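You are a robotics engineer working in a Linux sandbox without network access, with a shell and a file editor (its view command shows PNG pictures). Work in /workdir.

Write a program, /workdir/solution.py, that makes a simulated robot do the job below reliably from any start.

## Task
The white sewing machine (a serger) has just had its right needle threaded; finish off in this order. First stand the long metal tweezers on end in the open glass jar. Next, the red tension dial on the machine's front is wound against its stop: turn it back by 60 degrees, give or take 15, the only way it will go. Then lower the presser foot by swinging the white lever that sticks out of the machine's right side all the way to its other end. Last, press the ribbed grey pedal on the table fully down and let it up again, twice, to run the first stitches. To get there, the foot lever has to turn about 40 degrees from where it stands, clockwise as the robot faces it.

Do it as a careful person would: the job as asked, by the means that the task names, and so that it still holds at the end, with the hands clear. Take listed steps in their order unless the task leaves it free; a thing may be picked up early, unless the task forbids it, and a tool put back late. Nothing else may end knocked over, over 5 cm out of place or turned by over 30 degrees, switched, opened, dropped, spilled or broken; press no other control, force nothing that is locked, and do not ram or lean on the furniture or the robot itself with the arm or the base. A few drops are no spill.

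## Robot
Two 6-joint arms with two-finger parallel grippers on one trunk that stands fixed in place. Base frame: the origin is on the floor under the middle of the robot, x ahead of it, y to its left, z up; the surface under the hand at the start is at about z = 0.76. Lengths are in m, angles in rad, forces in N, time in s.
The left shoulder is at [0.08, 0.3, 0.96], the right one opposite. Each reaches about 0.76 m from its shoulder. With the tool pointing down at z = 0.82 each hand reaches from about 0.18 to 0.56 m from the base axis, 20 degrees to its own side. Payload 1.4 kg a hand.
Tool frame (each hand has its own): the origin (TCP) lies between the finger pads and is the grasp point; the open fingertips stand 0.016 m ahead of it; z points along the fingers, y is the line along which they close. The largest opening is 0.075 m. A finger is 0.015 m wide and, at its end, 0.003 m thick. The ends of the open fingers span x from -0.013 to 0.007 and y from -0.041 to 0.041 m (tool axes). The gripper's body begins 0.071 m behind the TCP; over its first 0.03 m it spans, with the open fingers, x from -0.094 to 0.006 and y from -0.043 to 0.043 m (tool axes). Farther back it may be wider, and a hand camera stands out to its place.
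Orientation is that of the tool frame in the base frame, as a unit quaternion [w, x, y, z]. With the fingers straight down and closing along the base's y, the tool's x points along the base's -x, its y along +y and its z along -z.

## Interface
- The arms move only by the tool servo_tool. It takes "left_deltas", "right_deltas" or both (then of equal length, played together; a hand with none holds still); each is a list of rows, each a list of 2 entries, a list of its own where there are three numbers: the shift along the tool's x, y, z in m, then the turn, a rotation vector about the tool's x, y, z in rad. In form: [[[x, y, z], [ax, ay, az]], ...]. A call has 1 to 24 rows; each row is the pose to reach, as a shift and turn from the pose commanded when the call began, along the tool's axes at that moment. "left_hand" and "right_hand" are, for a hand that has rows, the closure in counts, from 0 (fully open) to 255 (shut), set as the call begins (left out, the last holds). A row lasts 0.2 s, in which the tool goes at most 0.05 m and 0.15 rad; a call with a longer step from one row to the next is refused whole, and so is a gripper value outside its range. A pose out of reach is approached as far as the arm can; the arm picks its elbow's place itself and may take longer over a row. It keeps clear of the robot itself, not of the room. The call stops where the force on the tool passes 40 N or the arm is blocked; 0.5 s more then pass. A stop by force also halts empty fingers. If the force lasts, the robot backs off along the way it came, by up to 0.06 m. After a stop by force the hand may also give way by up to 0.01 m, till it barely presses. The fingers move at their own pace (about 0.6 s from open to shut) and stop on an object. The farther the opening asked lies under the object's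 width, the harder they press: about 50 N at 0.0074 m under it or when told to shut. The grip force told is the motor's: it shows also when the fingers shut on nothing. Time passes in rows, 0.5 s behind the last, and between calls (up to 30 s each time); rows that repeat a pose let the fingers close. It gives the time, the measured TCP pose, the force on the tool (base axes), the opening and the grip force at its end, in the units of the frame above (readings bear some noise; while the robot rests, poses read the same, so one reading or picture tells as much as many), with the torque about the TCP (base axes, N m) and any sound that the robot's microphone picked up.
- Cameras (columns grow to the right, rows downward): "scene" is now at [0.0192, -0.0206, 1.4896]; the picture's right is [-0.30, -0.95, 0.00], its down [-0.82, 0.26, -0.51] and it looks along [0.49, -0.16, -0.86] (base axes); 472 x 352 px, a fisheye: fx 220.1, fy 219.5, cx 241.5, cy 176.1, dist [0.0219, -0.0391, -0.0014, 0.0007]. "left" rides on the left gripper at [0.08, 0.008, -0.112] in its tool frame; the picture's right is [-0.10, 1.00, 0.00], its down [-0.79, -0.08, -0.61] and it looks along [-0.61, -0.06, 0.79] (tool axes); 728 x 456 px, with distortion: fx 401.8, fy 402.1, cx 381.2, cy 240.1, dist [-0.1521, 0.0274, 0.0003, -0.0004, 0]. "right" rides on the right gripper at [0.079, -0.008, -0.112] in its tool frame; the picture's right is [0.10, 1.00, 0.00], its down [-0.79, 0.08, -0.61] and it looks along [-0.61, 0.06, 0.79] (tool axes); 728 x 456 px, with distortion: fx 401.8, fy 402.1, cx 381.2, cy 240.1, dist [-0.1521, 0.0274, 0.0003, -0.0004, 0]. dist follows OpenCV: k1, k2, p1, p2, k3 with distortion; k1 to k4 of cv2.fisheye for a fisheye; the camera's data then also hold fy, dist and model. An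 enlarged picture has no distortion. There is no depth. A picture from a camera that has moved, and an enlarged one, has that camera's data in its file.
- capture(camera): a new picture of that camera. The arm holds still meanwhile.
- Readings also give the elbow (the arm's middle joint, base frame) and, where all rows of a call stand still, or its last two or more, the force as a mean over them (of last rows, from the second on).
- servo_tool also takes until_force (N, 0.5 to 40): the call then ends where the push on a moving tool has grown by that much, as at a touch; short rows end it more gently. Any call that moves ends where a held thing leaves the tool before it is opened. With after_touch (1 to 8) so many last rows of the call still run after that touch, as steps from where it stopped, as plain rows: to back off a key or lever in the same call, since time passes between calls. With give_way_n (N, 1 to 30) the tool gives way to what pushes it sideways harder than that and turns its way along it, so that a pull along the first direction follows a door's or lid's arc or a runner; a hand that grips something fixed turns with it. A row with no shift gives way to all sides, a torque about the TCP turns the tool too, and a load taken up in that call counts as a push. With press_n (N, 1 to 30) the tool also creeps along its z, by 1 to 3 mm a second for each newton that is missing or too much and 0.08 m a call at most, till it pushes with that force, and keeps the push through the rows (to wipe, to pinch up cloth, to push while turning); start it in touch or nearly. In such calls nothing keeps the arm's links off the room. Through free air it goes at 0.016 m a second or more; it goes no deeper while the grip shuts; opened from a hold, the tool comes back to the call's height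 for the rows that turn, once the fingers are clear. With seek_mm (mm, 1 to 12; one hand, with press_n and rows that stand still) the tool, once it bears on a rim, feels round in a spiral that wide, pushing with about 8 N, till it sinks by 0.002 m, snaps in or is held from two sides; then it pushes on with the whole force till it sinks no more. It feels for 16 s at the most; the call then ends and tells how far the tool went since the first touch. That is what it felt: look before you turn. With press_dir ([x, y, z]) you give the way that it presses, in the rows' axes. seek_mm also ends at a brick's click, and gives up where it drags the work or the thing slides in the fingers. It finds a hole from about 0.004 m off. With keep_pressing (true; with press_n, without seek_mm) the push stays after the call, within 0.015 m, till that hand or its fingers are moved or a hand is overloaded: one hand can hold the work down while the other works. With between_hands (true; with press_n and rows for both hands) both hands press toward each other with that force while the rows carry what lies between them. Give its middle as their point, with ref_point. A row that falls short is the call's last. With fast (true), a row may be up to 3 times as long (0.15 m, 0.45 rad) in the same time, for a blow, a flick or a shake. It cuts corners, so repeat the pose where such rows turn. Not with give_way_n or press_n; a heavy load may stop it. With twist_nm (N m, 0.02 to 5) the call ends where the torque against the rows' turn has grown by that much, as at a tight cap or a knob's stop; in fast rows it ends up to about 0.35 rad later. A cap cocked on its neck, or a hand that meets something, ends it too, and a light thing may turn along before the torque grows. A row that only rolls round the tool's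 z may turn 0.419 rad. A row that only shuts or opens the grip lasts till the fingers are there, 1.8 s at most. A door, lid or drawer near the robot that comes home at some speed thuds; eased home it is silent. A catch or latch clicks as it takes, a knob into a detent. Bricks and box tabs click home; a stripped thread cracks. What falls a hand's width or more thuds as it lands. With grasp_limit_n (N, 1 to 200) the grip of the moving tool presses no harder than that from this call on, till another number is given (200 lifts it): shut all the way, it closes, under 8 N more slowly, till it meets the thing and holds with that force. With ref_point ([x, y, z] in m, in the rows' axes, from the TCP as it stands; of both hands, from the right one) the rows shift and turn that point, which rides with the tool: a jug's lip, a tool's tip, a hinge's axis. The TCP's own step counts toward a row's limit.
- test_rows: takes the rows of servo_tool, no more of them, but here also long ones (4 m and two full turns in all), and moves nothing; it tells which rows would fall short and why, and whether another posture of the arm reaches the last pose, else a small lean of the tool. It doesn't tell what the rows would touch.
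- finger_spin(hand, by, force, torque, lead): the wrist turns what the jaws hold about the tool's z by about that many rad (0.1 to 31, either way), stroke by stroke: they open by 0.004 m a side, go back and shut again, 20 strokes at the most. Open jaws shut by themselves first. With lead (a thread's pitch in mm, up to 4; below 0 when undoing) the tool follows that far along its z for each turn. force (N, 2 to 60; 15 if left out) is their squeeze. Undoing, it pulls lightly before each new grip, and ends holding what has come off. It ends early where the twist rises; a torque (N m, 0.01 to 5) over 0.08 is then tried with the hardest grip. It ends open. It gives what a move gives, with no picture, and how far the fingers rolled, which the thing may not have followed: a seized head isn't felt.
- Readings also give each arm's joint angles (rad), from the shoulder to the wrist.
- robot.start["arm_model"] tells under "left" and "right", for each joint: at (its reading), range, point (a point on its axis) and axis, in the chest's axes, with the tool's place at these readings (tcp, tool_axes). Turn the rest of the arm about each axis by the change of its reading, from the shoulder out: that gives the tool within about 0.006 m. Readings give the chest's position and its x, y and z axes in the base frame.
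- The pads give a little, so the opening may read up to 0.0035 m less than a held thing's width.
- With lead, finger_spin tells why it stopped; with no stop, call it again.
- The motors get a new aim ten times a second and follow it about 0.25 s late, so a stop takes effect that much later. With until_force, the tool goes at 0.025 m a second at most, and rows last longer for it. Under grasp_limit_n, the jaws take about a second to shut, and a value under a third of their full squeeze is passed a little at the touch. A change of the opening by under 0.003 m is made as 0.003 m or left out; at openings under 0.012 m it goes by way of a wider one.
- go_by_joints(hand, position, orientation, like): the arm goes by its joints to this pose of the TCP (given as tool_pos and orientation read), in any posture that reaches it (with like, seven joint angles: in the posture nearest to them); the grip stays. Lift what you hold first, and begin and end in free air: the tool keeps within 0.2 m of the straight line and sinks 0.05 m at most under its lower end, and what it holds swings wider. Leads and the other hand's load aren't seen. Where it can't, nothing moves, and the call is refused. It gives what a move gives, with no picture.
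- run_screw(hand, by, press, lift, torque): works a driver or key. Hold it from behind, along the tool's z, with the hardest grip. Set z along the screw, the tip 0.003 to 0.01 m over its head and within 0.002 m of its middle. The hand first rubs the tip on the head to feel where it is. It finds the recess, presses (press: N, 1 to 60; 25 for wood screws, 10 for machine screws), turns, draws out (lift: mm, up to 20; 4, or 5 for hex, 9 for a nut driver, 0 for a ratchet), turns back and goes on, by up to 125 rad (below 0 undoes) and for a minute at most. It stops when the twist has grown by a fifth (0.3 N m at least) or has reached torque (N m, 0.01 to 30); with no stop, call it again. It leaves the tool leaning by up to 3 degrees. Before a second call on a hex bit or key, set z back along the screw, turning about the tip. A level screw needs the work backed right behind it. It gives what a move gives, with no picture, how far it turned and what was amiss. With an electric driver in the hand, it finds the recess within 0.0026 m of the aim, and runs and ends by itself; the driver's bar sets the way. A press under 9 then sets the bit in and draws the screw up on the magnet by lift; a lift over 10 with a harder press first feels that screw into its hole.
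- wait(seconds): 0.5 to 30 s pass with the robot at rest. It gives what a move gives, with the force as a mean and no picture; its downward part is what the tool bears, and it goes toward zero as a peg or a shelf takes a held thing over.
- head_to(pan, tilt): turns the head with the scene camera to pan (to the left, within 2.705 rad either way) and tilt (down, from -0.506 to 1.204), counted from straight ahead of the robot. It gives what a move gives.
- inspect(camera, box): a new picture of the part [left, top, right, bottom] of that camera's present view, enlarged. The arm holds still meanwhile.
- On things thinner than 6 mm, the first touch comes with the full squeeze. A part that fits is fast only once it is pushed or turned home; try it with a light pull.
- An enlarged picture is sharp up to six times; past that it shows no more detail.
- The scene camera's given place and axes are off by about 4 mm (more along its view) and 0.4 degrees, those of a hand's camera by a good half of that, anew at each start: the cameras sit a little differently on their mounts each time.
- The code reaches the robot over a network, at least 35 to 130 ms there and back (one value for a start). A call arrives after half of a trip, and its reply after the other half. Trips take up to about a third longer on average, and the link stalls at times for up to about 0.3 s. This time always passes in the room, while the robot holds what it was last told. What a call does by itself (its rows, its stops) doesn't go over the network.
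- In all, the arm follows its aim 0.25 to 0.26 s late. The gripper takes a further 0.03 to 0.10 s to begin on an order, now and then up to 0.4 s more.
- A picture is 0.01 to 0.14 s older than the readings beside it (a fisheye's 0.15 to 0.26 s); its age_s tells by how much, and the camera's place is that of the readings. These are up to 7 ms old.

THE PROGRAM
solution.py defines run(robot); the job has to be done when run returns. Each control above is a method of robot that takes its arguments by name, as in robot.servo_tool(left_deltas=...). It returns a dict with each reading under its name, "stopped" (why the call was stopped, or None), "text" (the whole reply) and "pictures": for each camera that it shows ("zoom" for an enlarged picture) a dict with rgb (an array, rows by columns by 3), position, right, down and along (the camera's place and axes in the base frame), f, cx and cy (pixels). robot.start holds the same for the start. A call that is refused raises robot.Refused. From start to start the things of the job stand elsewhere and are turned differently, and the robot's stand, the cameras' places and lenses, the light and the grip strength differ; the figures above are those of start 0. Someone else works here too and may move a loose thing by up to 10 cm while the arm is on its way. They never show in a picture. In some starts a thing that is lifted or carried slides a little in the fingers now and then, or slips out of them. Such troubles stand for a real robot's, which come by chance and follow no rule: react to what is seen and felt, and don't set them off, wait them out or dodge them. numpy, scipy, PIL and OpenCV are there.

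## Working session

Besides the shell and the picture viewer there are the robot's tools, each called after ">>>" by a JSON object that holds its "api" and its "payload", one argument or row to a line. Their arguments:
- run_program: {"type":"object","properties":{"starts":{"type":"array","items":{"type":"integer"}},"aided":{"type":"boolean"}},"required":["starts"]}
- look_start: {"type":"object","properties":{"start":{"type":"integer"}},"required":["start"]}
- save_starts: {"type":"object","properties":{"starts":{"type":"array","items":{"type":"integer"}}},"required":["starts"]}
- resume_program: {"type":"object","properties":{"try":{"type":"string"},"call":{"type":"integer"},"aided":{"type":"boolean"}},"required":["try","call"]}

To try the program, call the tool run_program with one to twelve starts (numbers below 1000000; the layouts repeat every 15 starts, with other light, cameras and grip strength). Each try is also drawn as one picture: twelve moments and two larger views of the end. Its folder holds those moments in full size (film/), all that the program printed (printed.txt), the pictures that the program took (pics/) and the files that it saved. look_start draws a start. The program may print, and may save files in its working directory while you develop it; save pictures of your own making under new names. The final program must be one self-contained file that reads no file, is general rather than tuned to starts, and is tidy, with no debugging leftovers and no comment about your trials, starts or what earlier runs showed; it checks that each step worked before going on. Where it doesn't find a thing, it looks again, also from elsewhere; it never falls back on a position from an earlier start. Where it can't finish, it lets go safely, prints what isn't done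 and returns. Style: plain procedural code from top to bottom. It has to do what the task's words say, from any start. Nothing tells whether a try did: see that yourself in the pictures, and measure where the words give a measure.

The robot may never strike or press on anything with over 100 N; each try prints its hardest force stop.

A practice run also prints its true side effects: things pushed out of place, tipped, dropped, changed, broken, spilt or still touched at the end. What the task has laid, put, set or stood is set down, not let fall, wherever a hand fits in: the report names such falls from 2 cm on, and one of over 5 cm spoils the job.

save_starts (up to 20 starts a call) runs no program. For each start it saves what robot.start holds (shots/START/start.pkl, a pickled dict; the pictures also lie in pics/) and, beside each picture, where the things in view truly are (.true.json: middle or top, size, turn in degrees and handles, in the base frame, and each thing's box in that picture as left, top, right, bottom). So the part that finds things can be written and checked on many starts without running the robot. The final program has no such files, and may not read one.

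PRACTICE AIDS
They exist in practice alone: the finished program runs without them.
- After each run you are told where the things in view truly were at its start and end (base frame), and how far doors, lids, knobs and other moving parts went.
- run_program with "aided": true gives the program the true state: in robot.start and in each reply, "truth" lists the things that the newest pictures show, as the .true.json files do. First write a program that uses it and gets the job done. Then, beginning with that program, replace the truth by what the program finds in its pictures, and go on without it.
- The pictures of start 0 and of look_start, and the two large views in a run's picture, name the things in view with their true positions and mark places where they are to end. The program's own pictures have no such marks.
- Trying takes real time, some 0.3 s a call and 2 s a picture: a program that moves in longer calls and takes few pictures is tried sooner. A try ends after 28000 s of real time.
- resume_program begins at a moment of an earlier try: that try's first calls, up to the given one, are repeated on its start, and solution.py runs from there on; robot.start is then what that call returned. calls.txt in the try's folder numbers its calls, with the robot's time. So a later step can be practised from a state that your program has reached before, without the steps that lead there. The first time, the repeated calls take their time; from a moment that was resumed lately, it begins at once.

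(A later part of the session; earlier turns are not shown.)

```bash
cd /workdir; cat dev/p1_head.py dev/p6_see.py; cat dev/t_strip.py dev/off.py dev/devutil.py
```

```text
"""Finish off at the serger: tweezers into the jar, red dial back, foot lever down, pedal twice.

The head camera finds the things; the hand cameras and touch do the fine work, since the arms'
readings are a few millimetres and degrees off.
"""
from itertools import product

import cv2
import numpy as np
from scipy.optimize import least_squares
from scipy.spatial.transform import Rotation

UP = np.array([0.0, 0.0, 1.0])
TABLE = 0.76
HEAD = np.array([0.015, 0.0, 1.49])

# The arms: link lengths, joint ranges and balls (x, y, z, radius in tool axes) that cover a hand.
SIDE = {"left": 1, "right": -1}
OTHER = {"left": "right", "right": "left"}
ARM_BASE = np.array([0.06, 0.3, 0.96])
SHOULDER, UPPER_ARM, FOREARM, WRIST, FOREARM_BEND = 0.02, 0.264, 0.2523, 0.074, 0.240
WRIST_TO_TCP = np.array([0.044, 0.0, 0.165])
JOINT_LOW = np.array([-2.58, -1.535, 0.42, -1.535, 0.035, -2.059])
JOINT_HIGH = np.array([3.01, 2.059, 3.054, 1.535, 3.106, 2.059])
HOME = np.array([0.0, 0.46, 1.62, 1.06, np.pi / 2, 0.0])     # the posture in which the TCP's reading is truest
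RAISED = np.array([0.0, -0.6, 1.3, 0.6, np.pi / 2, 0.0])
FINGER_BALLS = np.array([[0, 0, 0.005, 0.012], [-0.012, 0, -0.022, 0.02]])
HAND_BALLS = np.array([
    [-0.02, 0, -0.05, 0.028], [-0.076, 0.018, -0.064, 0.02], [-0.076, -0.018, -0.064, 0.02],
    [-0.044, 0.02, -0.08, 0.033], [-0.044, -0.02, -0.08, 0.033], [-0.044, 0, -0.125, 0.035],
    [-0.044, 0, -0.165, 0.04], [0.035, 0, -0.122, 0.012], [0.087, 0, -0.121, 0.018]])
TOOL_BALLS = np.vstack([FINGER_BALLS, HAND_BALLS])
FINGERTIP = 0.016
BEAM = ([-0.085, -0.43, 0.785], [0.162, 0.43, 0.862])
ROBOT_BOXES = [BEAM, ([-0.12, -0.05, 0.0], [-0.02, 0.05, 1.6]),                      # the head's mast
               ([0.02, 0.26, 0.86], [0.1, 0.34, 0.92]), ([0.02, -0.34, 0.86], [0.1, -0.26, 0.92])]    # the arms' feet

# The serger in its own axes: from the red dial's face, x into the machine, y to the left, z up.
DIAL_HEIGHT, DIAL_TURN = 0.266, np.radians(60)
DIAL_RADIUS, DIAL_LENGTH = 0.0088, 0.014
DIAL_MIDDLES = np.array([[DIAL_LENGTH / 2, -0.0263 * k, 0.0] for k in range(4)])
DIAL_COLOURS = [(1, 6, 150), (60, 24, 90), (21, 7, 160), (111, 12, 105)]    # hue, its spread, least saturation
LEVER_PIVOT = np.array([0.079, -0.113, -0.102])
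LEVER_UP, LEVER_DOWN = np.radians(36), np.radians(-8)      # above the level
LEVER_OUT, LEVER_TOP = 0.047, 0.015                        # the thumb plate, along and over the lever's line
MACHINE_BOXES = [
    ([0.0, -0.11, -0.27], [0.35, 0.19, 0.06]),          # body
    ([0.05, -0.135, -0.27], [0.35, 0.0, -0.045]),       # knobs and handwheel on its side
    ([-0.09, 0.045, -0.27], [0.02, 0.19, -0.15]),       # bed
    ([-0.18, -0.115, -0.27], [0.02, -0.025, -0.215]),   # open front cover
    ([-0.07, -0.115, -0.27], [0.02, 0.05, -0.21]),
    ([-0.08, -0.48, -0.27], [0.35, -0.1, -0.235]),      # board and cords
    ([-0.2, -0.46, -0.27], [-0.1, -0.365, -0.24]),      # socket
    ([-0.17, -0.432, -0.27], [-0.1, -0.394, -0.203]),   # plug
    ([0.04, -0.48, -0.27], [0.35, -0.36, -0.12]),       # thread cones
    ([-1.5, -1.0, -1.0], [1.0, -0.48, 1.0])]            # window side

TWEEZERS_LENGTH, GRIP_FROM_END = 0.15, 0.022
JAR_RADIUS, JAR_HEIGHT, JAR_FLOOR = 0.036, 0.098, 0.007
RING_RADIUS, RING_HEIGHT = 0.0285, 0.081      # the golden ring round the jar's neck

PEDAL_SLOPE, PEDAL_HEIGHT, RIB_PITCH = np.radians(12), 0.043, 0.0107

# How far an arm may truly be from its readings: six joint zeros, then its base's shift and tilt.
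ERROR_SPREAD = np.r_[np.radians([0.4, 0.8, 0.8, 4, 3, 3]), 0.03, 0.02, 0.02, np.radians([0.3, 0.3, 0.3])]
NO_ERROR = np.zeros(12)
SIGHTINGS = 7
HINT, SURE = 0.3, 0.55    # match scores at which a thing may be there, and is

now = {}      # the newest readings
world = {}    # what has been found so far
arms = {}     # for each hand: its camera's mount, its sightings of the dials and the error fitted to them


# ---------------------------------------------------------------- seeing

def colour_spots(picture, hue, spread, saturation):
    """Middle and radius, in pixels, of each roundish spot of a colour."""
    hsv = cv2.cvtColor(cv2.GaussianBlur(picture["rgb"], (0, 0), 1.2), cv2.COLOR_RGB2HSV).astype(int)
    mask = (abs((hsv[..., 0] - hue + 90) % 180 - 90) <= spread) & (hsv[..., 1] > saturation) & (hsv[..., 2] > 5)
    mask = cv2.morphologyEx(mask.astype(np.uint8), cv2.MORPH_OPEN, np.ones((5, 5)))
    spots = []
    for outline in cv2.findContours(mask, cv2.RETR_EXTERNAL, cv2.CHAIN_APPROX_NONE)[0]:
        hull = cv2.moments(cv2.convexHull(outline))
        radius = np.sqrt(hull["m00"] / np.pi)
        if radius > max(3, 0.6 * cv2.minEnclosingCircle(outline)[1]):
            spots.append([hull["m10"] / hull["m00"], hull["m01"] / hull["m00"], radius])
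    return np.array(spots).reshape(-1, 3)


def see_dials(picture):
    """Pixels of the middles of the red, green, yellow and blue dial, or None if they aren't all in view."""
    reds, greens, yellows, blues = (colour_spots(picture, *colour) for colour in DIAL_COLOURS)
    best = (0.35, None)
    for red in reds:
        for blue in blues:
            pitch = np.linalg.norm(blue[:2] - red[:2]) / 3
            row = [red]
            for spots, share in ((greens, 1 / 3), (yellows, 2 / 3)):
                gaps = np.linalg.norm(spots - (red + share * (blue - red)), axis=1)
                row += [spots[np.argmin(gaps)]] if len(spots) else []
            row = np.array(row + [blue])
            if len(row) == 4 and np.all((row[:, 2] > 0.25 * pitch) & (row[:, 2] < 0.55 * pitch)):
                misfit = np.abs(row - np.linspace(red, blue, 4)).max() / pitch
                best = min(best, (misfit, row[:, :2]), key=lambda choice: choice[0])
    return best[1]


def flat_view(picture, middle, axes, reach, step):
    """A picture laid on the plane of the first two axes: its colours, where they are known, and their places."""
    steps = np.arange(-round(reach / step), round(reach / step) + 1) * step
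    places = middle + steps[None, :, None] * axes[:, 0] + steps[:, None, None] * axes[:, 1]
    pixels = project(picture, places).astype(np.float32)
    known = np.all((pixels > 1) & (pixels < np.array(picture["rgb"].shape[1::-1]) - 2), axis=-1)
    known &= (places - picture["position"]) @ picture["along"] > 0.5 * np.linalg.norm(places - picture["position"], axis=-1)
    colours = cv2.remap(picture["rgb"], pixels, None, cv2.INTER_LINEAR, borderMode=cv2.BORDER_REPLICATE)
    return colours.astype(np.float32), known, places


def best_match(evidence, patterns, angles, allowed=1.0):
    """Slide and turn patterns over a map: the best score that all of them reach, its row and column, and the angle."""
    size = patterns[0].shape
    middle = (size[0] - 1) / 2

    def match(angle):
        turned = cv2.getRotationMatrix2D((middle, middle), -np.degrees(angle), 1)
        scores = [cv2.filter2D(evidence.astype(np.float32), -1, cv2.warpAffine(pattern, turned, size),
                               borderType=cv2.BORDER_CONSTANT) for pattern in patterns]
        _, score, _, (column, row) = cv2.minMaxLoc(np.min(scores, axis=0) * allowed)
        return score, (row, column), angle

    angle = max(map(match, angles))[2]
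    return max(map(match, angle + np.radians([-1, -0.5, 0, 0.5, 1])))


def pattern_grid(reach, step):
    steps = np.arange(-round(reach / step), round(reach / step) + 1) * step
    return np.meshgrid(steps, steps)


def share(mask):
    return (mask / mask.sum()).astype(np.float32)


def tweezers_pattern(step, flat, ends):
    """Tweezers with their tips toward +x: on edge they are a narrow V of lines, on the flat a pointed strip."""
    x, y = pattern_grid(0.09, step)
    if flat:
        outside = abs(y) - np.clip(0.13 * (0.08 - x), 0.0015, 0.004)
        metal, beside = outside < -0.0005, (outside > 0.003) & (outside < 0.008)
    else:
        outside = abs(y) - np.clip(0.0006 + 0.042 * (x + 0.06), 0.0006, None)
        metal, beside = np.exp(-(outside / 0.001) ** 2), (abs(outside) > 0.0025) & (outside < 0.008)
    pattern = 0
    for end in ends:
        inward = TWEEZERS_LENGTH / 2 + end * x
        part = (inward > 0) & (inward < 0.025 + 0.025 * len(ends))
        pattern += 0.8 * share(metal * part) - 1.3 * share(beside * part)
        pattern += 0.2 * share(metal * part * (inward < 0.012)) - 0.3 * share(metal * (inward < 0) * (inward > -0.012))
    return pattern / len(ends)


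def see_tweezers(picture, point, reach, ends=(1, -1), angles=np.radians(np.arange(0, 360, 2))):
    """The tweezers lying on the free table near a point: score, middle and the way to the tips.

    `ends` tells which of them to go by: 1 is the joined end, -1 that of the tips.
    """
    step = 0.0008
    matches = []
    for flat, height, width in ((False, 0.007, 7), (True, 0.004, 19)):
        colours, known, places = flat_view(picture, np.r_[point[:2], TABLE + height], np.eye(3), reach, step)
        blue = cv2.GaussianBlur(np.log(colours[..., 2] + 12), (0, 0), 0.7)
        bright = cv2.morphologyEx(blue, cv2.MORPH_TOPHAT, cv2.getStructuringElement(cv2.MORPH_ELLIPSE, (width, width)))
        evidence = (np.clip((bright - np.median(bright[known])) / (0.5 if flat else 0.25), 0, 1) - 0.2) * known
        in_sight = at_height(picture["position"], places - picture["position"], TABLE + 0.04)
        free = np.minimum(fixed_room(places), fixed_room(in_sight)) > 0.015
        score, place, angle = best_match(evidence, [tweezers_pattern(step, flat, ends)], angles, free)
        matches.append((score * (0.8 if flat else 1.0), places[place], level(angle)))
    return max(matches, key=lambda match: match[0])


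def see_strip(picture, empty, start, axes, span, leeway, angles):
    """A narrow strip that the `empty` view didn't show, running out from about `start` in the plane of two axes.

    Gives the score, the point that it runs out from and its direction.
    """
    step = 0.001
    (new, known, places), (old, _, _) = (flat_view(one, start, axes, span[1] + leeway, step) for one in (picture, empty))
    change = cv2.GaussianBlur(np.log(new + 8) - np.log(old + 8), (0, 0), 1.0)
    size = np.linalg.norm(change - np.median(change[known], axis=0), axis=-1)
    evidence = np.clip(size / (2.5 * np.median(size[known])) - 1, 0, 1) * known
    x, y = pattern_grid(span[1], step)
    part = (x > span[0]) & (x < span[1])
    edges = [share(part * np.exp(-(y / 0.003) ** 2)) - share(part & (abs(y - aside) < 0.003)) for aside in (-0.013, 0.013)]
    score, place, angle = best_match(evidence, edges, angles, np.linalg.norm(places - start, axis=-1) < leeway)
    return score, places[place], axes[:, :2] @ level(angle)[:2]


def see_jar(picture, point, reach):
    """The jar near a point, told by its golden ring: score and the middle of its mouth."""
    step = 0.0008
    colours, known, places = flat_view(picture, np.r_[point[:2], TABLE + RING_HEIGHT], np.eye(3), reach, step)
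    red, green, blue = np.moveaxis(cv2.GaussianBlur(colours, (0, 0), 1.0), -1, 0)
    gold = (1.5 * green - 0.5 * red - blue) / (cv2.blur(green, (31, 31)) + 15)
    lines = cv2.morphologyEx(gold, cv2.MORPH_TOPHAT, cv2.getStructuringElement(cv2.MORPH_ELLIPSE, (13, 13)))
    off_ring = abs(np.hypot(*pattern_grid(0.04, step)) - RING_RADIUS)
    pattern = share(off_ring < 0.0012) - share((off_ring > 0.004) & (off_ring < 0.009))
    score, place, _ = best_match(np.clip(lines / 0.3, 0, 1) * known, [pattern], [0.0])
    return 1.3 * score, np.r_[places[place][:2], TABLE + JAR_HEIGHT]


def see_pedal(picture, point, reach):
    """The pedal's nine dark ribs near a point: score, their middle and the axes of the raised pedal."""
    step = 0.001
    slope = turn_about(1, -PEDAL_SLOPE)
    colours, known, places = flat_view(picture, np.r_[point[:2], TABLE + PEDAL_HEIGHT], world["axes"] @ slope, reach, step)
    grey = cv2.GaussianBlur(np.log(colours.mean(axis=-1) + 8), (0, 0), 0.8)
    grooves = cv2.morphologyEx(grey, cv2.MORPH_BLACKHAT, np.ones((9, 9)))
    x, y = pattern_grid(0.075, step)
    ribs = (abs(x) < 4.5 * RIB_PITCH) & (abs(y) < 0.033) & (np.cos(2 * np.pi * x / RIB_PITCH) > 0.5)
    between = (abs(x) < 0.056) & (abs(y) < 0.04) & ~cv2.dilate(ribs.astype(np.uint8), np.ones((5, 5))).astype(bool)
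    score, place, angle = best_match(np.clip(grooves / 0.25, 0, 1) * known, [share(ribs) - share(between)],
                                     np.radians(np.arange(-40, 41, 2)))
    middle = at_height(picture["position"], places[place] - picture["position"], TABLE + PEDAL_HEIGHT)
    return score, middle, world["axes"] @ turn_about(2, angle) @ slope


def see_pointer(picture):
    """The angle of the dark mark on the red dial, clockwise from upright as one faces it, or None."""
    step = 0.0002
    colours, known, _ = flat_view(picture, world["dial"], world["axes"] @ [[0, 0], [0, -1], [1, 0]], 0.016, step)
    red, green, blue = np.moveaxis(np.log(cv2.GaussianBlur(colours, (0, 0), 1.0) + 5), -1, 0)
    reddish = (cv2.GaussianBlur(red - 2 * green + blue, (0, 0), 2) > 0.25) & (red > green) & known
    outlines = cv2.findContours(reddish.astype(np.uint8), cv2.RETR_EXTERNAL, cv2.CHAIN_APPROX_NONE)[0]
    if not outlines:
        return None
    knob = cv2.fillConvexPoly(np.zeros_like(red), cv2.convexHull(max(outlines, key=cv2.contourArea)), 1)
    marks = cv2.morphologyEx(red, cv2.MORPH_BLACKHAT, np.ones((11, 11))) * cv2.erode(knob, np.ones((7, 7)))
    x, y = pattern_grid(0.004, step)
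    pattern = share((abs(x) < 0.0024) & (abs(y) < 0.0004)) - share((abs(x) < 0.0024) & (abs(abs(y) - 0.0012) < 0.0005))
    score, _, angle = best_match(marks, [pattern], np.radians(np.arange(-88, 89, 1.0)))
    return angle if score > 0.2 else None
exec(open('/workdir/dev/off.py').read())
def strip2(picture, empty, start, axes, span, leeway, angles, mode):
    step = 0.001
    (new, known, places), (old, _, _) = (flat_view(one, start, axes, span[1] + leeway, step) for one in (picture, empty))
    change = cv2.GaussianBlur(np.log(new + 8) - np.log(old + 8), (0, 0), 1.0)
    size = np.linalg.norm(change - np.median(change[known], axis=0), axis=-1)
    evidence = (np.clip(size / (2.5 * np.median(size[known])) - 1, 0, 1) * known).astype(np.float32)
    x, y = pattern_grid(span[1], step)
    part = (x > span[0]) & (x < span[1])
    allowed=np.linalg.norm(places - start, axis=-1) < leeway
    core=share(part * np.exp(-(y / 0.003) ** 2))
    if mode==0: pats=[core - share(part & (abs(abs(y) - 0.013) < 0.003))]
    if mode==1: pats=[core - share(part & (abs(y - s*0.013) < 0.003)) for s in (-1,1)]
    middle = (x.shape[0] - 1) / 2
    def match(angle):
        sc=np.min([cv2.filter2D(evidence, -1, cv2.warpAffine(p, cv2.getRotationMatrix2D((middle, middle), -np.degrees(angle), 1), p.shape), borderType=cv2.BORDER_CONSTANT) for p in pats],axis=0)
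        _, score, _, (column, row) = cv2.minMaxLoc(sc * allowed)
        return score, (row, column), angle
    return max(map(match, angles))
for r in sorted(glob.glob('/workdir/runs/01[5-7]_start*')):
    R=pickle.load(open(r+'/REC.pkl','rb')); out=[]
    for e in R:
        if e['name'] in('over','mouth') and e.get('empty'):
            tip,along=e['held']; tcp,axes=e['pose']; tcp=tcp+e['world']['head error']
            gripped = tip - along * (TWEEZERS_LENGTH - GRIP_FROM_END)
            plane = axes @ np.column_stack([along, unit(UP - along * along[2])])
            s=[strip2(e['picture'],e['empty'],tcp+axes@gripped,plane,(0.035,0.11),0.015,np.radians(np.arange(-46,100,2)),m) for m in (0,1)]
            t=''
            if e['line']:
                u=plane.T@e['line'][1]; u=u*np.sign(u[0]); t=f"true{np.degrees(np.arctan2(u[1],u[0])):.0f}" if np.linalg.norm(np.cross(e['line'][0]-tcp,e['line'][1]))<0.03 else 'NONE'
            out.append(e['name'][0]+' '+' '.join(f"{a[0]:.2f}@{np.degrees(a[2]):.0f}" for a in s)+' '+t)
        if e['name']=='end':
            s=[strip2(e['picture'],e['world']['empty jar'],e['world']['last jar'],np.eye(3),(-0.014,0.014),0.018,np.radians(np.arange(0,180,6)),m)[0] for m in (0,1)]
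            out.append(f"E {s[0]:.2f} {s[1]:.2f}")
    print(r[-11:],' | '.join(out),flush=True)
# offline loader: exec the parts
import sys,json,pickle,glob; sys.path.insert(0,'/workdir/dev')
for f in sorted(glob.glob('/workdir/dev/p[0-9]*.py')): exec(compile(open(f).read(),f,'exec'))
from lib0 import loadpic, room_of
np.set_printoptions(precision=3,suppress=True,linewidth=200)
def start_truth(s): return {t['name']:t for t in json.load(open(f'/workdir/shots/{s%15}/pics/000_scene.true.json'))['things']}
def room(s): return room_of(start_truth(s))
def show(ims,out='/tmp/m1.png',H=300,C=6,g=0.7):
    ims=[cv2.resize(i if i.ndim==3 else np.dstack([i]*3),(int(i.shape[1]*H/i.shape[0]),H),interpolation=cv2.INTER_AREA) for i in ims]
    rows=[np.hstack(ims[i:i+C]) for i in range(0,len(ims),C)]; W=max(r.shape[1] for r in rows)
    im=np.vstack([np.pad(r,((0,0),(0,W-r.shape[1]),(0,0))) for r in rows])
    cv2.imwrite(out,(255*(im[...,::-1]/255.)**g).astype(np.uint8))
def init(s):
    st=pickle.load(open(f'/workdir/shots/{s%15}/start.pkl','rb')); now.update(st); world.clear(); world.update({"head error": np.zeros(3), "blind headings": []})
    for hand in SIDE:
        arms[hand] = {"error": NO_ERROR, "sightings": [], "first": joints(hand)}
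        tcp, axes = pose(hand); picture = st["pictures"][hand]
        arms[hand]["camera"] = (axes.T @ (picture["position"] - tcp), camera_axes(picture) @ axes)
        now[hand+'_joint angles']=np.insert(RAISED,2,0)
    M,o=room(s); T=start_truth(s)
    world.update(axes=M,dial=o+M@[0.584,-0.022,1.026],pedal=(np.array(T['pedal']['centre'])+[0,0,.005],M@turn_about(1,-0.21)))
    if 'button jar' in T: world['jar']=np.r_[T['button jar']['centre'][:2],0.858]
    return st


import pickle,builtins
LOG=[]; REC=[]
np.set_printoptions(precision=4,suppress=True,linewidth=200)
def log(*a): LOG.append(f"{now.get('time',0):.0f}s "+' '.join(str(x) for x in a)); open('log.txt','w').write('\n'.join(LOG)+'\n')
def things(r):
    t=r.get('truth',[]); t=t['things'] if isinstance(t,dict) else t
    return {x['name']:x for x in t}
def extra(r): return [l for l in r['text'].split('\n') if not l.startswith(('left_','right_','left joints','right joints','chest','head','time')) and 'times; it has' not in l and 'stops so far' not in l]
def tr(name,key='now'): return things(now).get(name,{}).get(key)
def keep(name,picture,**k): REC.append(dict(name=name,picture=picture,truth=things(now),world=dict(world),arms=dict(arms),**k)); pickle.dump(REC,open('REC.pkl','wb'))
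def print(*a): builtins.print(*a); log('TROUBLE',*a)
def wrap(name,after):
    f=globals()[name]
    def g(*a,**k):
        r=f(*a,**k); after(r,*a,**k); return r
    globals()[name]=g
def _call(r,control,**k):
    e=extra(r)
    if r.get('stopped') or (e and any(x.strip() for x in e) and not r.get('pictures')): log('reply',r.get('stopped'),e)
wrap('call',_call)
def _tw(r,picture,point,reach,*m):
    log('tw','low' if m else f'reach{reach}',round(r[0],2),r[1],round(float(np.degrees(np.arctan2(r[2][1],r[2][0])))),tr('tweezers','centre'),tr('tweezers','yaw'))
    if m or r[0]>HINT: keep('tw',picture,point=point,reach=reach,more=m)
wrap('see_tweezers',_tw)
wrap('see_jar',lambda r,p,pt,reach: log('jar',reach,round(r[0],2),r[1][:2],tr('button jar','centre')))
wrap('see_pedal',lambda r,p,pt,reach: log('pedal seen',reach,round(r[0],2),r[1][:2]))
def _strip(r,picture,empty,start,axes,span,*a):
    log('strip' if span[0]>0 else 'standing',round(r[0],2)); keep('held' if span[0]>0 else 'end',picture,empty=empty)
wrap('see_strip',_strip)
wrap('see_held',lambda r,p,e,hand,t: log('held',now[hand+'_finger_gap'],(r[1][0]-t[0])*1000,r[1][1]))
wrap('see_pointer',lambda r,p: log('read',None if r is None else round(float(np.degrees(r)),1)))
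wrap('plan_pick',lambda r,*a: log('pick',r))
wrap('choose',lambda r,*a: log('choose',r))
wrap('push_home',lambda r,robot,hand,course,least,**k: log('pushed',len(course),least,'to',r,force(hand)))
wrap('set_opening',lambda r,robot,hand,o: o==0 and log('shut',hand,now[hand+'_finger_gap']))
for _n in ('get_bearings','stand_tweezers','turn_dial','lower_foot','press_pedal','take_tweezers','aim_at_jar'): wrap(_n,lambda r,*a,_n=_n: log('DONE',_n))
_push_home=push_home
def push_home(robot,hand,course,least,**k):
    places=np.array([t for t,_ in course]); seen=[]; f=play
    def spy(*a,**o):
        r=f(*a,**o); g=np.linalg.norm(places-pose(hand)[0],axis=1); seen.append(f"{np.argmin(g)}/{g.min()*1000:.0f}/{force(hand)[2]:.0f}"); return r
    globals()['play']=spy
    try: return _push_home(robot,hand,course,least,**k)
    finally: globals()['play']=f; log('course',' '.join(seen))
```

```bash
cd /workdir; cat dev/p2_geom.py dev/p3_move.py dev/p4_cam.py
```

```text
# ---------------------------------------------------------------- geometry

def unit(v):
    return np.asarray(v, float) / np.linalg.norm(v)


def turn(vector):
    return Rotation.from_rotvec(vector).as_matrix()


def turn_about(axis, angles):
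    return turn(np.multiply.outer(angles, np.eye(3)[axis]))


def turn_between(axes_from, axes_to):
    return Rotation.from_matrix(axes_from.T @ axes_to).as_rotvec()


def level(angle):
    return np.array([np.cos(angle), np.sin(angle), 0.0])


def at_machine(point):
    return world["dial"] + np.asarray(point) @ world["axes"].T


def arm_places(hand, q, error=None):
    """Shoulder, elbow, wrist, wrist motor, TCP and tool axes for one or many sets of joint readings."""
    s = SIDE[hand]
    error = arms[hand]["error"] if error is None else error
    q = np.moveaxis(q + error[:6], -1, 0)
    yaw = turn(error[9:]) @ turn_about(2, -s * q[0])
    shoulder = ARM_BASE * [1, s, 1] + error[6:9] + SHOULDER * yaw[..., 0]
    elbow = shoulder + UPPER_ARM * (yaw @ turn_about(1, q[1]))[..., 2]
    wrist = elbow + FOREARM * (yaw @ turn_about(1, q[1] + q[2] - FOREARM_BEND))[..., 2]
    pitched = yaw @ turn_about(1, q[1] + q[2] + q[3])
    knuckle = wrist + WRIST * pitched[..., 2]
    axes = pitched @ turn_about(0, -s * (q[4] - np.pi / 2)) @ turn_about(2, -s * q[5])
    return shoulder, elbow, wrist, knuckle - 0.055 * pitched[..., 0], knuckle + axes @ WRIST_TO_TCP, axes


def joints_for(hand, tcp, axes):
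    """Joint readings that give this pose; for a pose out of reach they lie outside their ranges."""
    s = SIDE[hand]
    error = arms[hand]["error"]
    knuckle = turn(-error[9:]) @ (tcp - axes @ WRIST_TO_TCP - ARM_BASE * [1, s, 1] - error[6:9])
    yaw = np.arctan2(knuckle[1], knuckle[0])
    local = turn_about(2, -yaw) @ turn(-error[9:]) @ axes
    pitch = np.arctan2(local[0, 2], local[2, 2]) % (2 * np.pi)
    out = np.hypot(knuckle[0], knuckle[1]) - SHOULDER - WRIST * np.sin(pitch)
    high = knuckle[2] - WRIST * np.cos(pitch)
    elbow = np.arccos(np.clip((out ** 2 + high ** 2 - UPPER_ARM ** 2 - FOREARM ** 2) / (2 * UPPER_ARM * FOREARM), -1, 1))
    lean = np.arctan2(out, high) - np.arctan2(FOREARM * np.sin(elbow), UPPER_ARM + FOREARM * np.cos(elbow))
    swing = np.pi / 2 + s * np.arcsin(np.clip(local[1, 2], -1, 1))
    roll = -s * np.arctan2(local[1, 0], local[1, 1])
    return np.array([-s * yaw, lean, elbow + FOREARM_BEND, pitch - lean - elbow - FOREARM_BEND, swing, roll]) - error[:6]


def joint_room(q):
    return min(np.min(q - JOINT_LOW), np.min(JOINT_HIGH - q))


def arm_balls(hand, q, tool_balls):
    """Middles and radii of balls that cover the arm; the tool's balls come first."""
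    shoulder, elbow, wrist, motor, tcp, axes = arm_places(hand, np.atleast_2d(q))
    tool = tcp[:, None] + np.einsum("nij,kj->nki", axes, tool_balls[:, :3])
    steps = np.linspace(0, 1, 6)[None, :, None]
    forearm = wrist[:, None] + steps * (elbow - wrist)[:, None]
    upper_arm = elbow[:, None] + steps[:, 1:] * (shoulder - elbow)[:, None]
    radii = np.r_[tool_balls[:, 3], 0.04, 0.045, [0.035] * 4, 0.05, [0.033] * 4, 0.05]
    return np.concatenate([tool, motor[:, None], forearm, upper_arm], axis=1), radii


def box_distance(points, low, high):
    outside = np.maximum(np.array(low) - points, points - np.array(high))
    return np.linalg.norm(np.maximum(outside, 0), axis=-1) + np.minimum(outside.max(axis=-1), 0)


def fixed_room(points):
    """How far points are from the serger, the things round it and the pedal."""
    local = (points - world["dial"]) @ world["axes"]
    room = [box_distance(local, low, high) for low, high in MACHINE_BOXES]
    if "pedal" in world:
        local = (points - world["pedal"][0]) @ world["pedal"][1]
        room.append(box_distance(local, [-0.07, -0.047, -0.06], [0.07, 0.047, 0.003]))
    return np.min(room, axis=0)


def clearance(hand, q, tool_balls):
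    """The least room between the arm at these joint angles and all that is known to be about."""
    balls, radii = arm_balls(hand, q, tool_balls)
    count = len(tool_balls)
    room = [balls[..., 2] - TABLE, fixed_room(balls)]
    if "jar" in world:
        top = world["jar"][2] + (0.05 if world.get("jar filled") else 0.0)
        aside = np.linalg.norm(balls[..., :2] - world["jar"][:2], axis=-1) - JAR_RADIUS
        aside -= 0.02 * bool(world.get("jar filled"))
        room.append(box_distance(np.stack([aside, balls[..., 2]], axis=-1), [-1, 0], [0, top]))
    least = (np.min(room, axis=0) - radii).min()
    for low, high in ROBOT_BOXES:
        least = min(least, (box_distance(balls[:, :-2], low, high) - radii[:-2]).min())
    own = np.linalg.norm(balls[:, :count, None] - balls[:, None, count + 4:], axis=-1)
    least = min(least, (own - radii[:count, None] - radii[count + 4:]).min())
    others, other_radii = arm_balls(OTHER[hand], joints(OTHER[hand]), TOOL_BALLS)
    between = np.linalg.norm(balls[:, :, None] - others[0], axis=-1) - radii[:, None] - other_radii
    return min(least, between.min())


def pose_room(hand, poses, tool_balls=HAND_BALLS):
    """How comfortable a series of poses is: above 0 it can be done, from 1 on with ease."""
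    qs = np.array([joints_for(hand, *one) for one in poses])
    if joint_room(qs) < 0.04:
        return -1.0
    return min((joint_room(qs) - 0.04) / 0.2, (clearance(hand, qs, tool_balls) - 0.008) / 0.025, 1.0)


def joint_line(q_from, q_to):
    return np.linspace(q_from, q_to, int(np.abs(q_to - q_from).max() / 0.02) + 2)


def free_way(hand, q_from, q_to, tool_balls):
    """Joint angles along a way through free air, by one stop-over if need be; None if there is none.

    The way stays above the height of the jar, which someone may have moved.
    """
    def margins(q):
        balls, radii = arm_balls(hand, q, tool_balls)
        return np.array([clearance(hand, q, tool_balls), (balls[..., 2] - radii).min() - TABLE - JAR_HEIGHT])

    need = np.minimum(0.025, np.minimum(margins(q_from), margins(q_to)) - 0.004)
    direct = joint_line(q_from, q_to)
    if np.all(margins(direct) >= need):
        return direct
    chance = np.random.default_rng(0)
    stops = (q_from + chance.random((900, 1)) * (q_to - q_from)
             + chance.normal(size=(900, 6)) * chance.random((900, 1)) * 0.8)
    lengths = np.linalg.norm(stops - q_from, axis=1) + np.linalg.norm(stops - q_to, axis=1)
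    for stop in stops[np.argsort(lengths)]:
        if joint_room(stop) > 0.1 and np.all(margins(stop) >= need):
            way = np.vstack([joint_line(q_from, stop), joint_line(stop, q_to)[1:]])
            if np.all(margins(way) >= need):
                return way
    return None


# ---------------------------------------------------------------- moving

def call(control, **arguments):
    reply = control(**arguments)
    now.update(reply)
    return reply


def joints(hand):
    return np.delete(np.array(now[hand + "_joint angles"], float), 2)


def pose(hand):
    return arm_places(hand, joints(hand))[4:]


def force(hand):
    return np.array(now[hand + "_ft_force"])


def play(robot, hand, way, **options):
    """One call along these joint readings, as steps from the first of them."""
    tcps, axes = arm_places(hand, np.array(way), NO_ERROR)[4:]
    rows = [[(axes[0].T @ (tcp - tcps[0])).tolist(), turn_between(axes[0], turned).tolist()]
            for tcp, turned in zip(tcps[1:], axes[1:])]
    return call(robot.servo_tool, **{hand + "_deltas": rows}, **options)


def trace(robot, hand, poses, **options):
    """One call from where the hand is through these poses."""
    return play(robot, hand, [joints(hand)] + [joints_for(hand, *one) for one in poses], **options)


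def move(robot, hand, tcp, axes, step=0.02, **options):
    here, turned = pose(hand)
    spin = turn_between(turned, axes)
    count = int(np.clip(np.ceil(max(np.linalg.norm(tcp - here) / step, np.linalg.norm(spin) / 0.1)), 1, 24))
    parts = np.arange(1, count + 1) / count
    return trace(robot, hand, [(here + (tcp - here) * part, turned @ turn(spin * part)) for part in parts], **options)


def settle(robot, hand, tcp, axes, within=0.002, step=0.02):
    """Go straight to a pose, adding what is missing until the sticking joints are there or the hand bears on something."""
    for _ in range(8):
        here, turned = pose(hand)
        if np.linalg.norm(tcp - here) < within and np.linalg.norm(turn_between(turned, axes)) < 10 * within + 0.01:
            return
        if move(robot, hand, tcp, axes, step)["stopped"] and np.linalg.norm(tcp - pose(hand)[0]) > 0.02:
            raise RuntimeError(f"the {hand} arm was stopped: {now['stopped']}")
        if np.linalg.norm(force(hand)) > 20:
            return


def set_opening(robot, hand, opening, **options):
    closure = int(round(255 * (1 - opening / 0.075)))
    return play(robot, hand, [joints(hand)] * 5, **{hand + "_hand": closure}, **options)


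def follow(robot, hand, way):
    """Go along a finely stepped way of joint readings, in rows as long as the arm takes them."""
    tcps, axes = arm_places(hand, way, NO_ERROR)[4:]
    kept = [0]
    for k in range(2, len(way)):
        if np.linalg.norm(tcps[k] - tcps[kept[-1]]) > 0.045 or np.linalg.norm(turn_between(axes[kept[-1]], axes[k])) > 0.14:
            kept.append(k - 1)
    kept.append(len(way) - 1)
    for first in range(0, len(kept) - 1, 24):
        if play(robot, hand, way[kept[first:first + 25]])["stopped"]:
            raise RuntimeError(f"the {hand} arm was stopped: {now['stopped']}")


def travel(robot, hand, q_to, load=(), within=0.01):
    """Go through free air to these joint readings; `load` holds balls that cover what the hand carries."""
    way = free_way(hand, joints(hand), q_to, np.vstack([TOOL_BALLS, *load]))
    if way is None:
        raise RuntimeError(f"no free way for the {hand} arm")
    follow(robot, hand, way)
    settle(robot, hand, *arm_places(hand, q_to)[4:], within=within)


def rest(robot, hand):
    if np.abs(joints(hand) - RAISED).max() > 0.15:
        travel(robot, hand, RAISED, within=0.03)


def push_home(robot, hand, course, least, lead=9):
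    """Push along a course (poses a millimetre apart) to a stop that lies past its pose number `least`.

    The soft arm pushes the harder the farther its aim is ahead, so the aim goes on until the hand no
    longer follows. The push is taken off again at the end. Gives the number of the pose reached.
    """
    places = np.array([tcp for tcp, _ in course])
    aim = joints(hand)
    reached = [0]
    while len(reached) < 30 and reached[-1] < len(course) - 1:
        goal = joints_for(hand, *course[min(reached[-1] + lead, len(course) - 1)])
        way = np.linspace(aim, aim + goal - joints(hand), 4)
        if play(robot, hand, way)["stopped"]:
            return reached[-1]
        aim = way[-1]
        gaps = np.linalg.norm(places - pose(hand)[0], axis=1)
        reached.append(int(np.argmin(gaps)))
        stalled = len(reached) > 3 and least <= reached[-1] <= reached[-3] + 1
        if stalled or gaps.min() > 0.013 or np.linalg.norm(force(hand)) > 32:
            break
    play(robot, hand, np.linspace(aim, joints(hand), 3 + len(reached) // 2))
    if gaps.min() > 0.013:
        raise RuntimeError(f"the {hand} hand strayed from its course")
    return max(reached)


# ---------------------------------------------------------------- cameras

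def camera_axes(picture):
    return np.array([picture["right"], picture["down"], picture["along"]], float)


def project(picture, points):
    """Pixels at which points of the base frame show in a picture."""
    x, y, z = np.moveaxis((np.asarray(points, float) - picture["position"]) @ camera_axes(picture).T, -1, 0)
    if picture.get("model") == "fisheye":
        aside = np.hypot(x, y) + 1e-12
        angle = np.arctan2(aside, z)
        scale = angle * np.polyval([*picture["dist"][::-1], 1], angle ** 2) / aside
    else:
        scale = 1 / np.maximum(z, 1e-3)
        if picture.get("model") == "radial":
            scale = scale * np.polyval([picture["dist"][1], picture["dist"][0], 1], (x * x + y * y) * scale ** 2)
    return np.stack([picture["cx"] + picture["f"] * x * scale,
                     picture["cy"] + picture.get("fy", picture["f"]) * y * scale], axis=-1)


def head_view(robot, point):
    """Turn the head to a point and take the wide picture."""
    x, y, z = point - HEAD
    call(robot.head_to, pan=float(np.arctan2(y, x)), tilt=float(min(1.2, np.arctan2(-z, np.hypot(x, y)))))
    call(robot.wait, seconds=0.5)
    return call(robot.capture, camera="scene")["pictures"]["scene"]


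def enlarged(robot, camera, wide, point, reach):
    """An enlarged picture that shows about `reach` metres to each side of a point."""
    height, width = wide["rgb"].shape[:2]
    half = min(wide["f"] * reach / np.linalg.norm(point - wide["position"]), height / 2 - 1)
    u, v = np.clip(project(wide, point), half, [width - half - 1, height - half - 1])
    box = [int(round(edge)) for edge in (u - half, v - half, u + half, v + half)]
    return call(robot.inspect, camera=camera, box=box)["pictures"]["zoom"]


def head_look(robot, point, reach):
    return enlarged(robot, "scene", head_view(robot, point), point, reach)


def hand_view(robot, hand):
    """The hand camera's picture, with the place and axes that the camera truly has."""
    call(robot.wait, seconds=0.5)
    return on_hand(hand, call(robot.capture, camera=hand)["pictures"][hand])


def on_hand(hand, picture):
    tcp, axes = pose(hand)
    place, turned = arms[hand]["camera"]
    right, down, along = turned @ axes.T
    return dict(picture, position=tcp + axes @ place, right=right, down=down, along=along)


def hand_look(robot, hand, point, reach):
    return on_hand(hand, enlarged(robot, hand, hand_view(robot, hand), point, reach))


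def rays(picture, pixels):
    """The directions in which an enlarged picture's pixels look, in the base frame."""
    ways = np.c_[(pixels - [picture["cx"], picture["cy"]]) / picture["f"], np.ones(len(pixels))] @ camera_axes(picture)
    return ways / np.linalg.norm(ways, axis=1, keepdims=True)


def at_height(eye, ways, height):
    return eye + ways * (height - eye[2]) / ways[..., 2:]


def view_choices(hand, point, toward, near, far):
    """Joint readings with which the hand's camera sees a point past the fingers, about from the side `toward`."""
    chance = np.random.default_rng(0)
    place, turned = arms[hand]["camera"]
    sight = unit(turned.T @ [0, -0.29, 1])
    choices = []
    for _ in range(700):
        back = unit(toward + chance.uniform(-0.45, 0.45, 3))
        axes = turn(back * chance.uniform(0, 2 * np.pi)) @ Rotation.align_vectors([-back], [sight])[0].as_matrix()
        q = joints_for(hand, point + back * chance.uniform(near, far) - axes @ place, axes)
        if joint_room(q) > 0.15 and clearance(hand, q, TOOL_BALLS) > 0.055:
            choices.append(q)
    return np.array(choices).reshape(-1, 6)


def look_from_above(robot, hand, point, reach, near_to):
    """A hand camera's picture of a place on the table, from a posture near to given joint readings, or None."""
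    choices = view_choices(hand, point, UP, 0.27, 0.33)
    for q in sorted(choices, key=lambda q: np.linalg.norm(q - near_to))[:5]:
        if free_way(hand, joints(hand), q, TOOL_BALLS) is not None:
            travel(robot, hand, q)
            return hand_look(robot, hand, point, reach)
    return None
```

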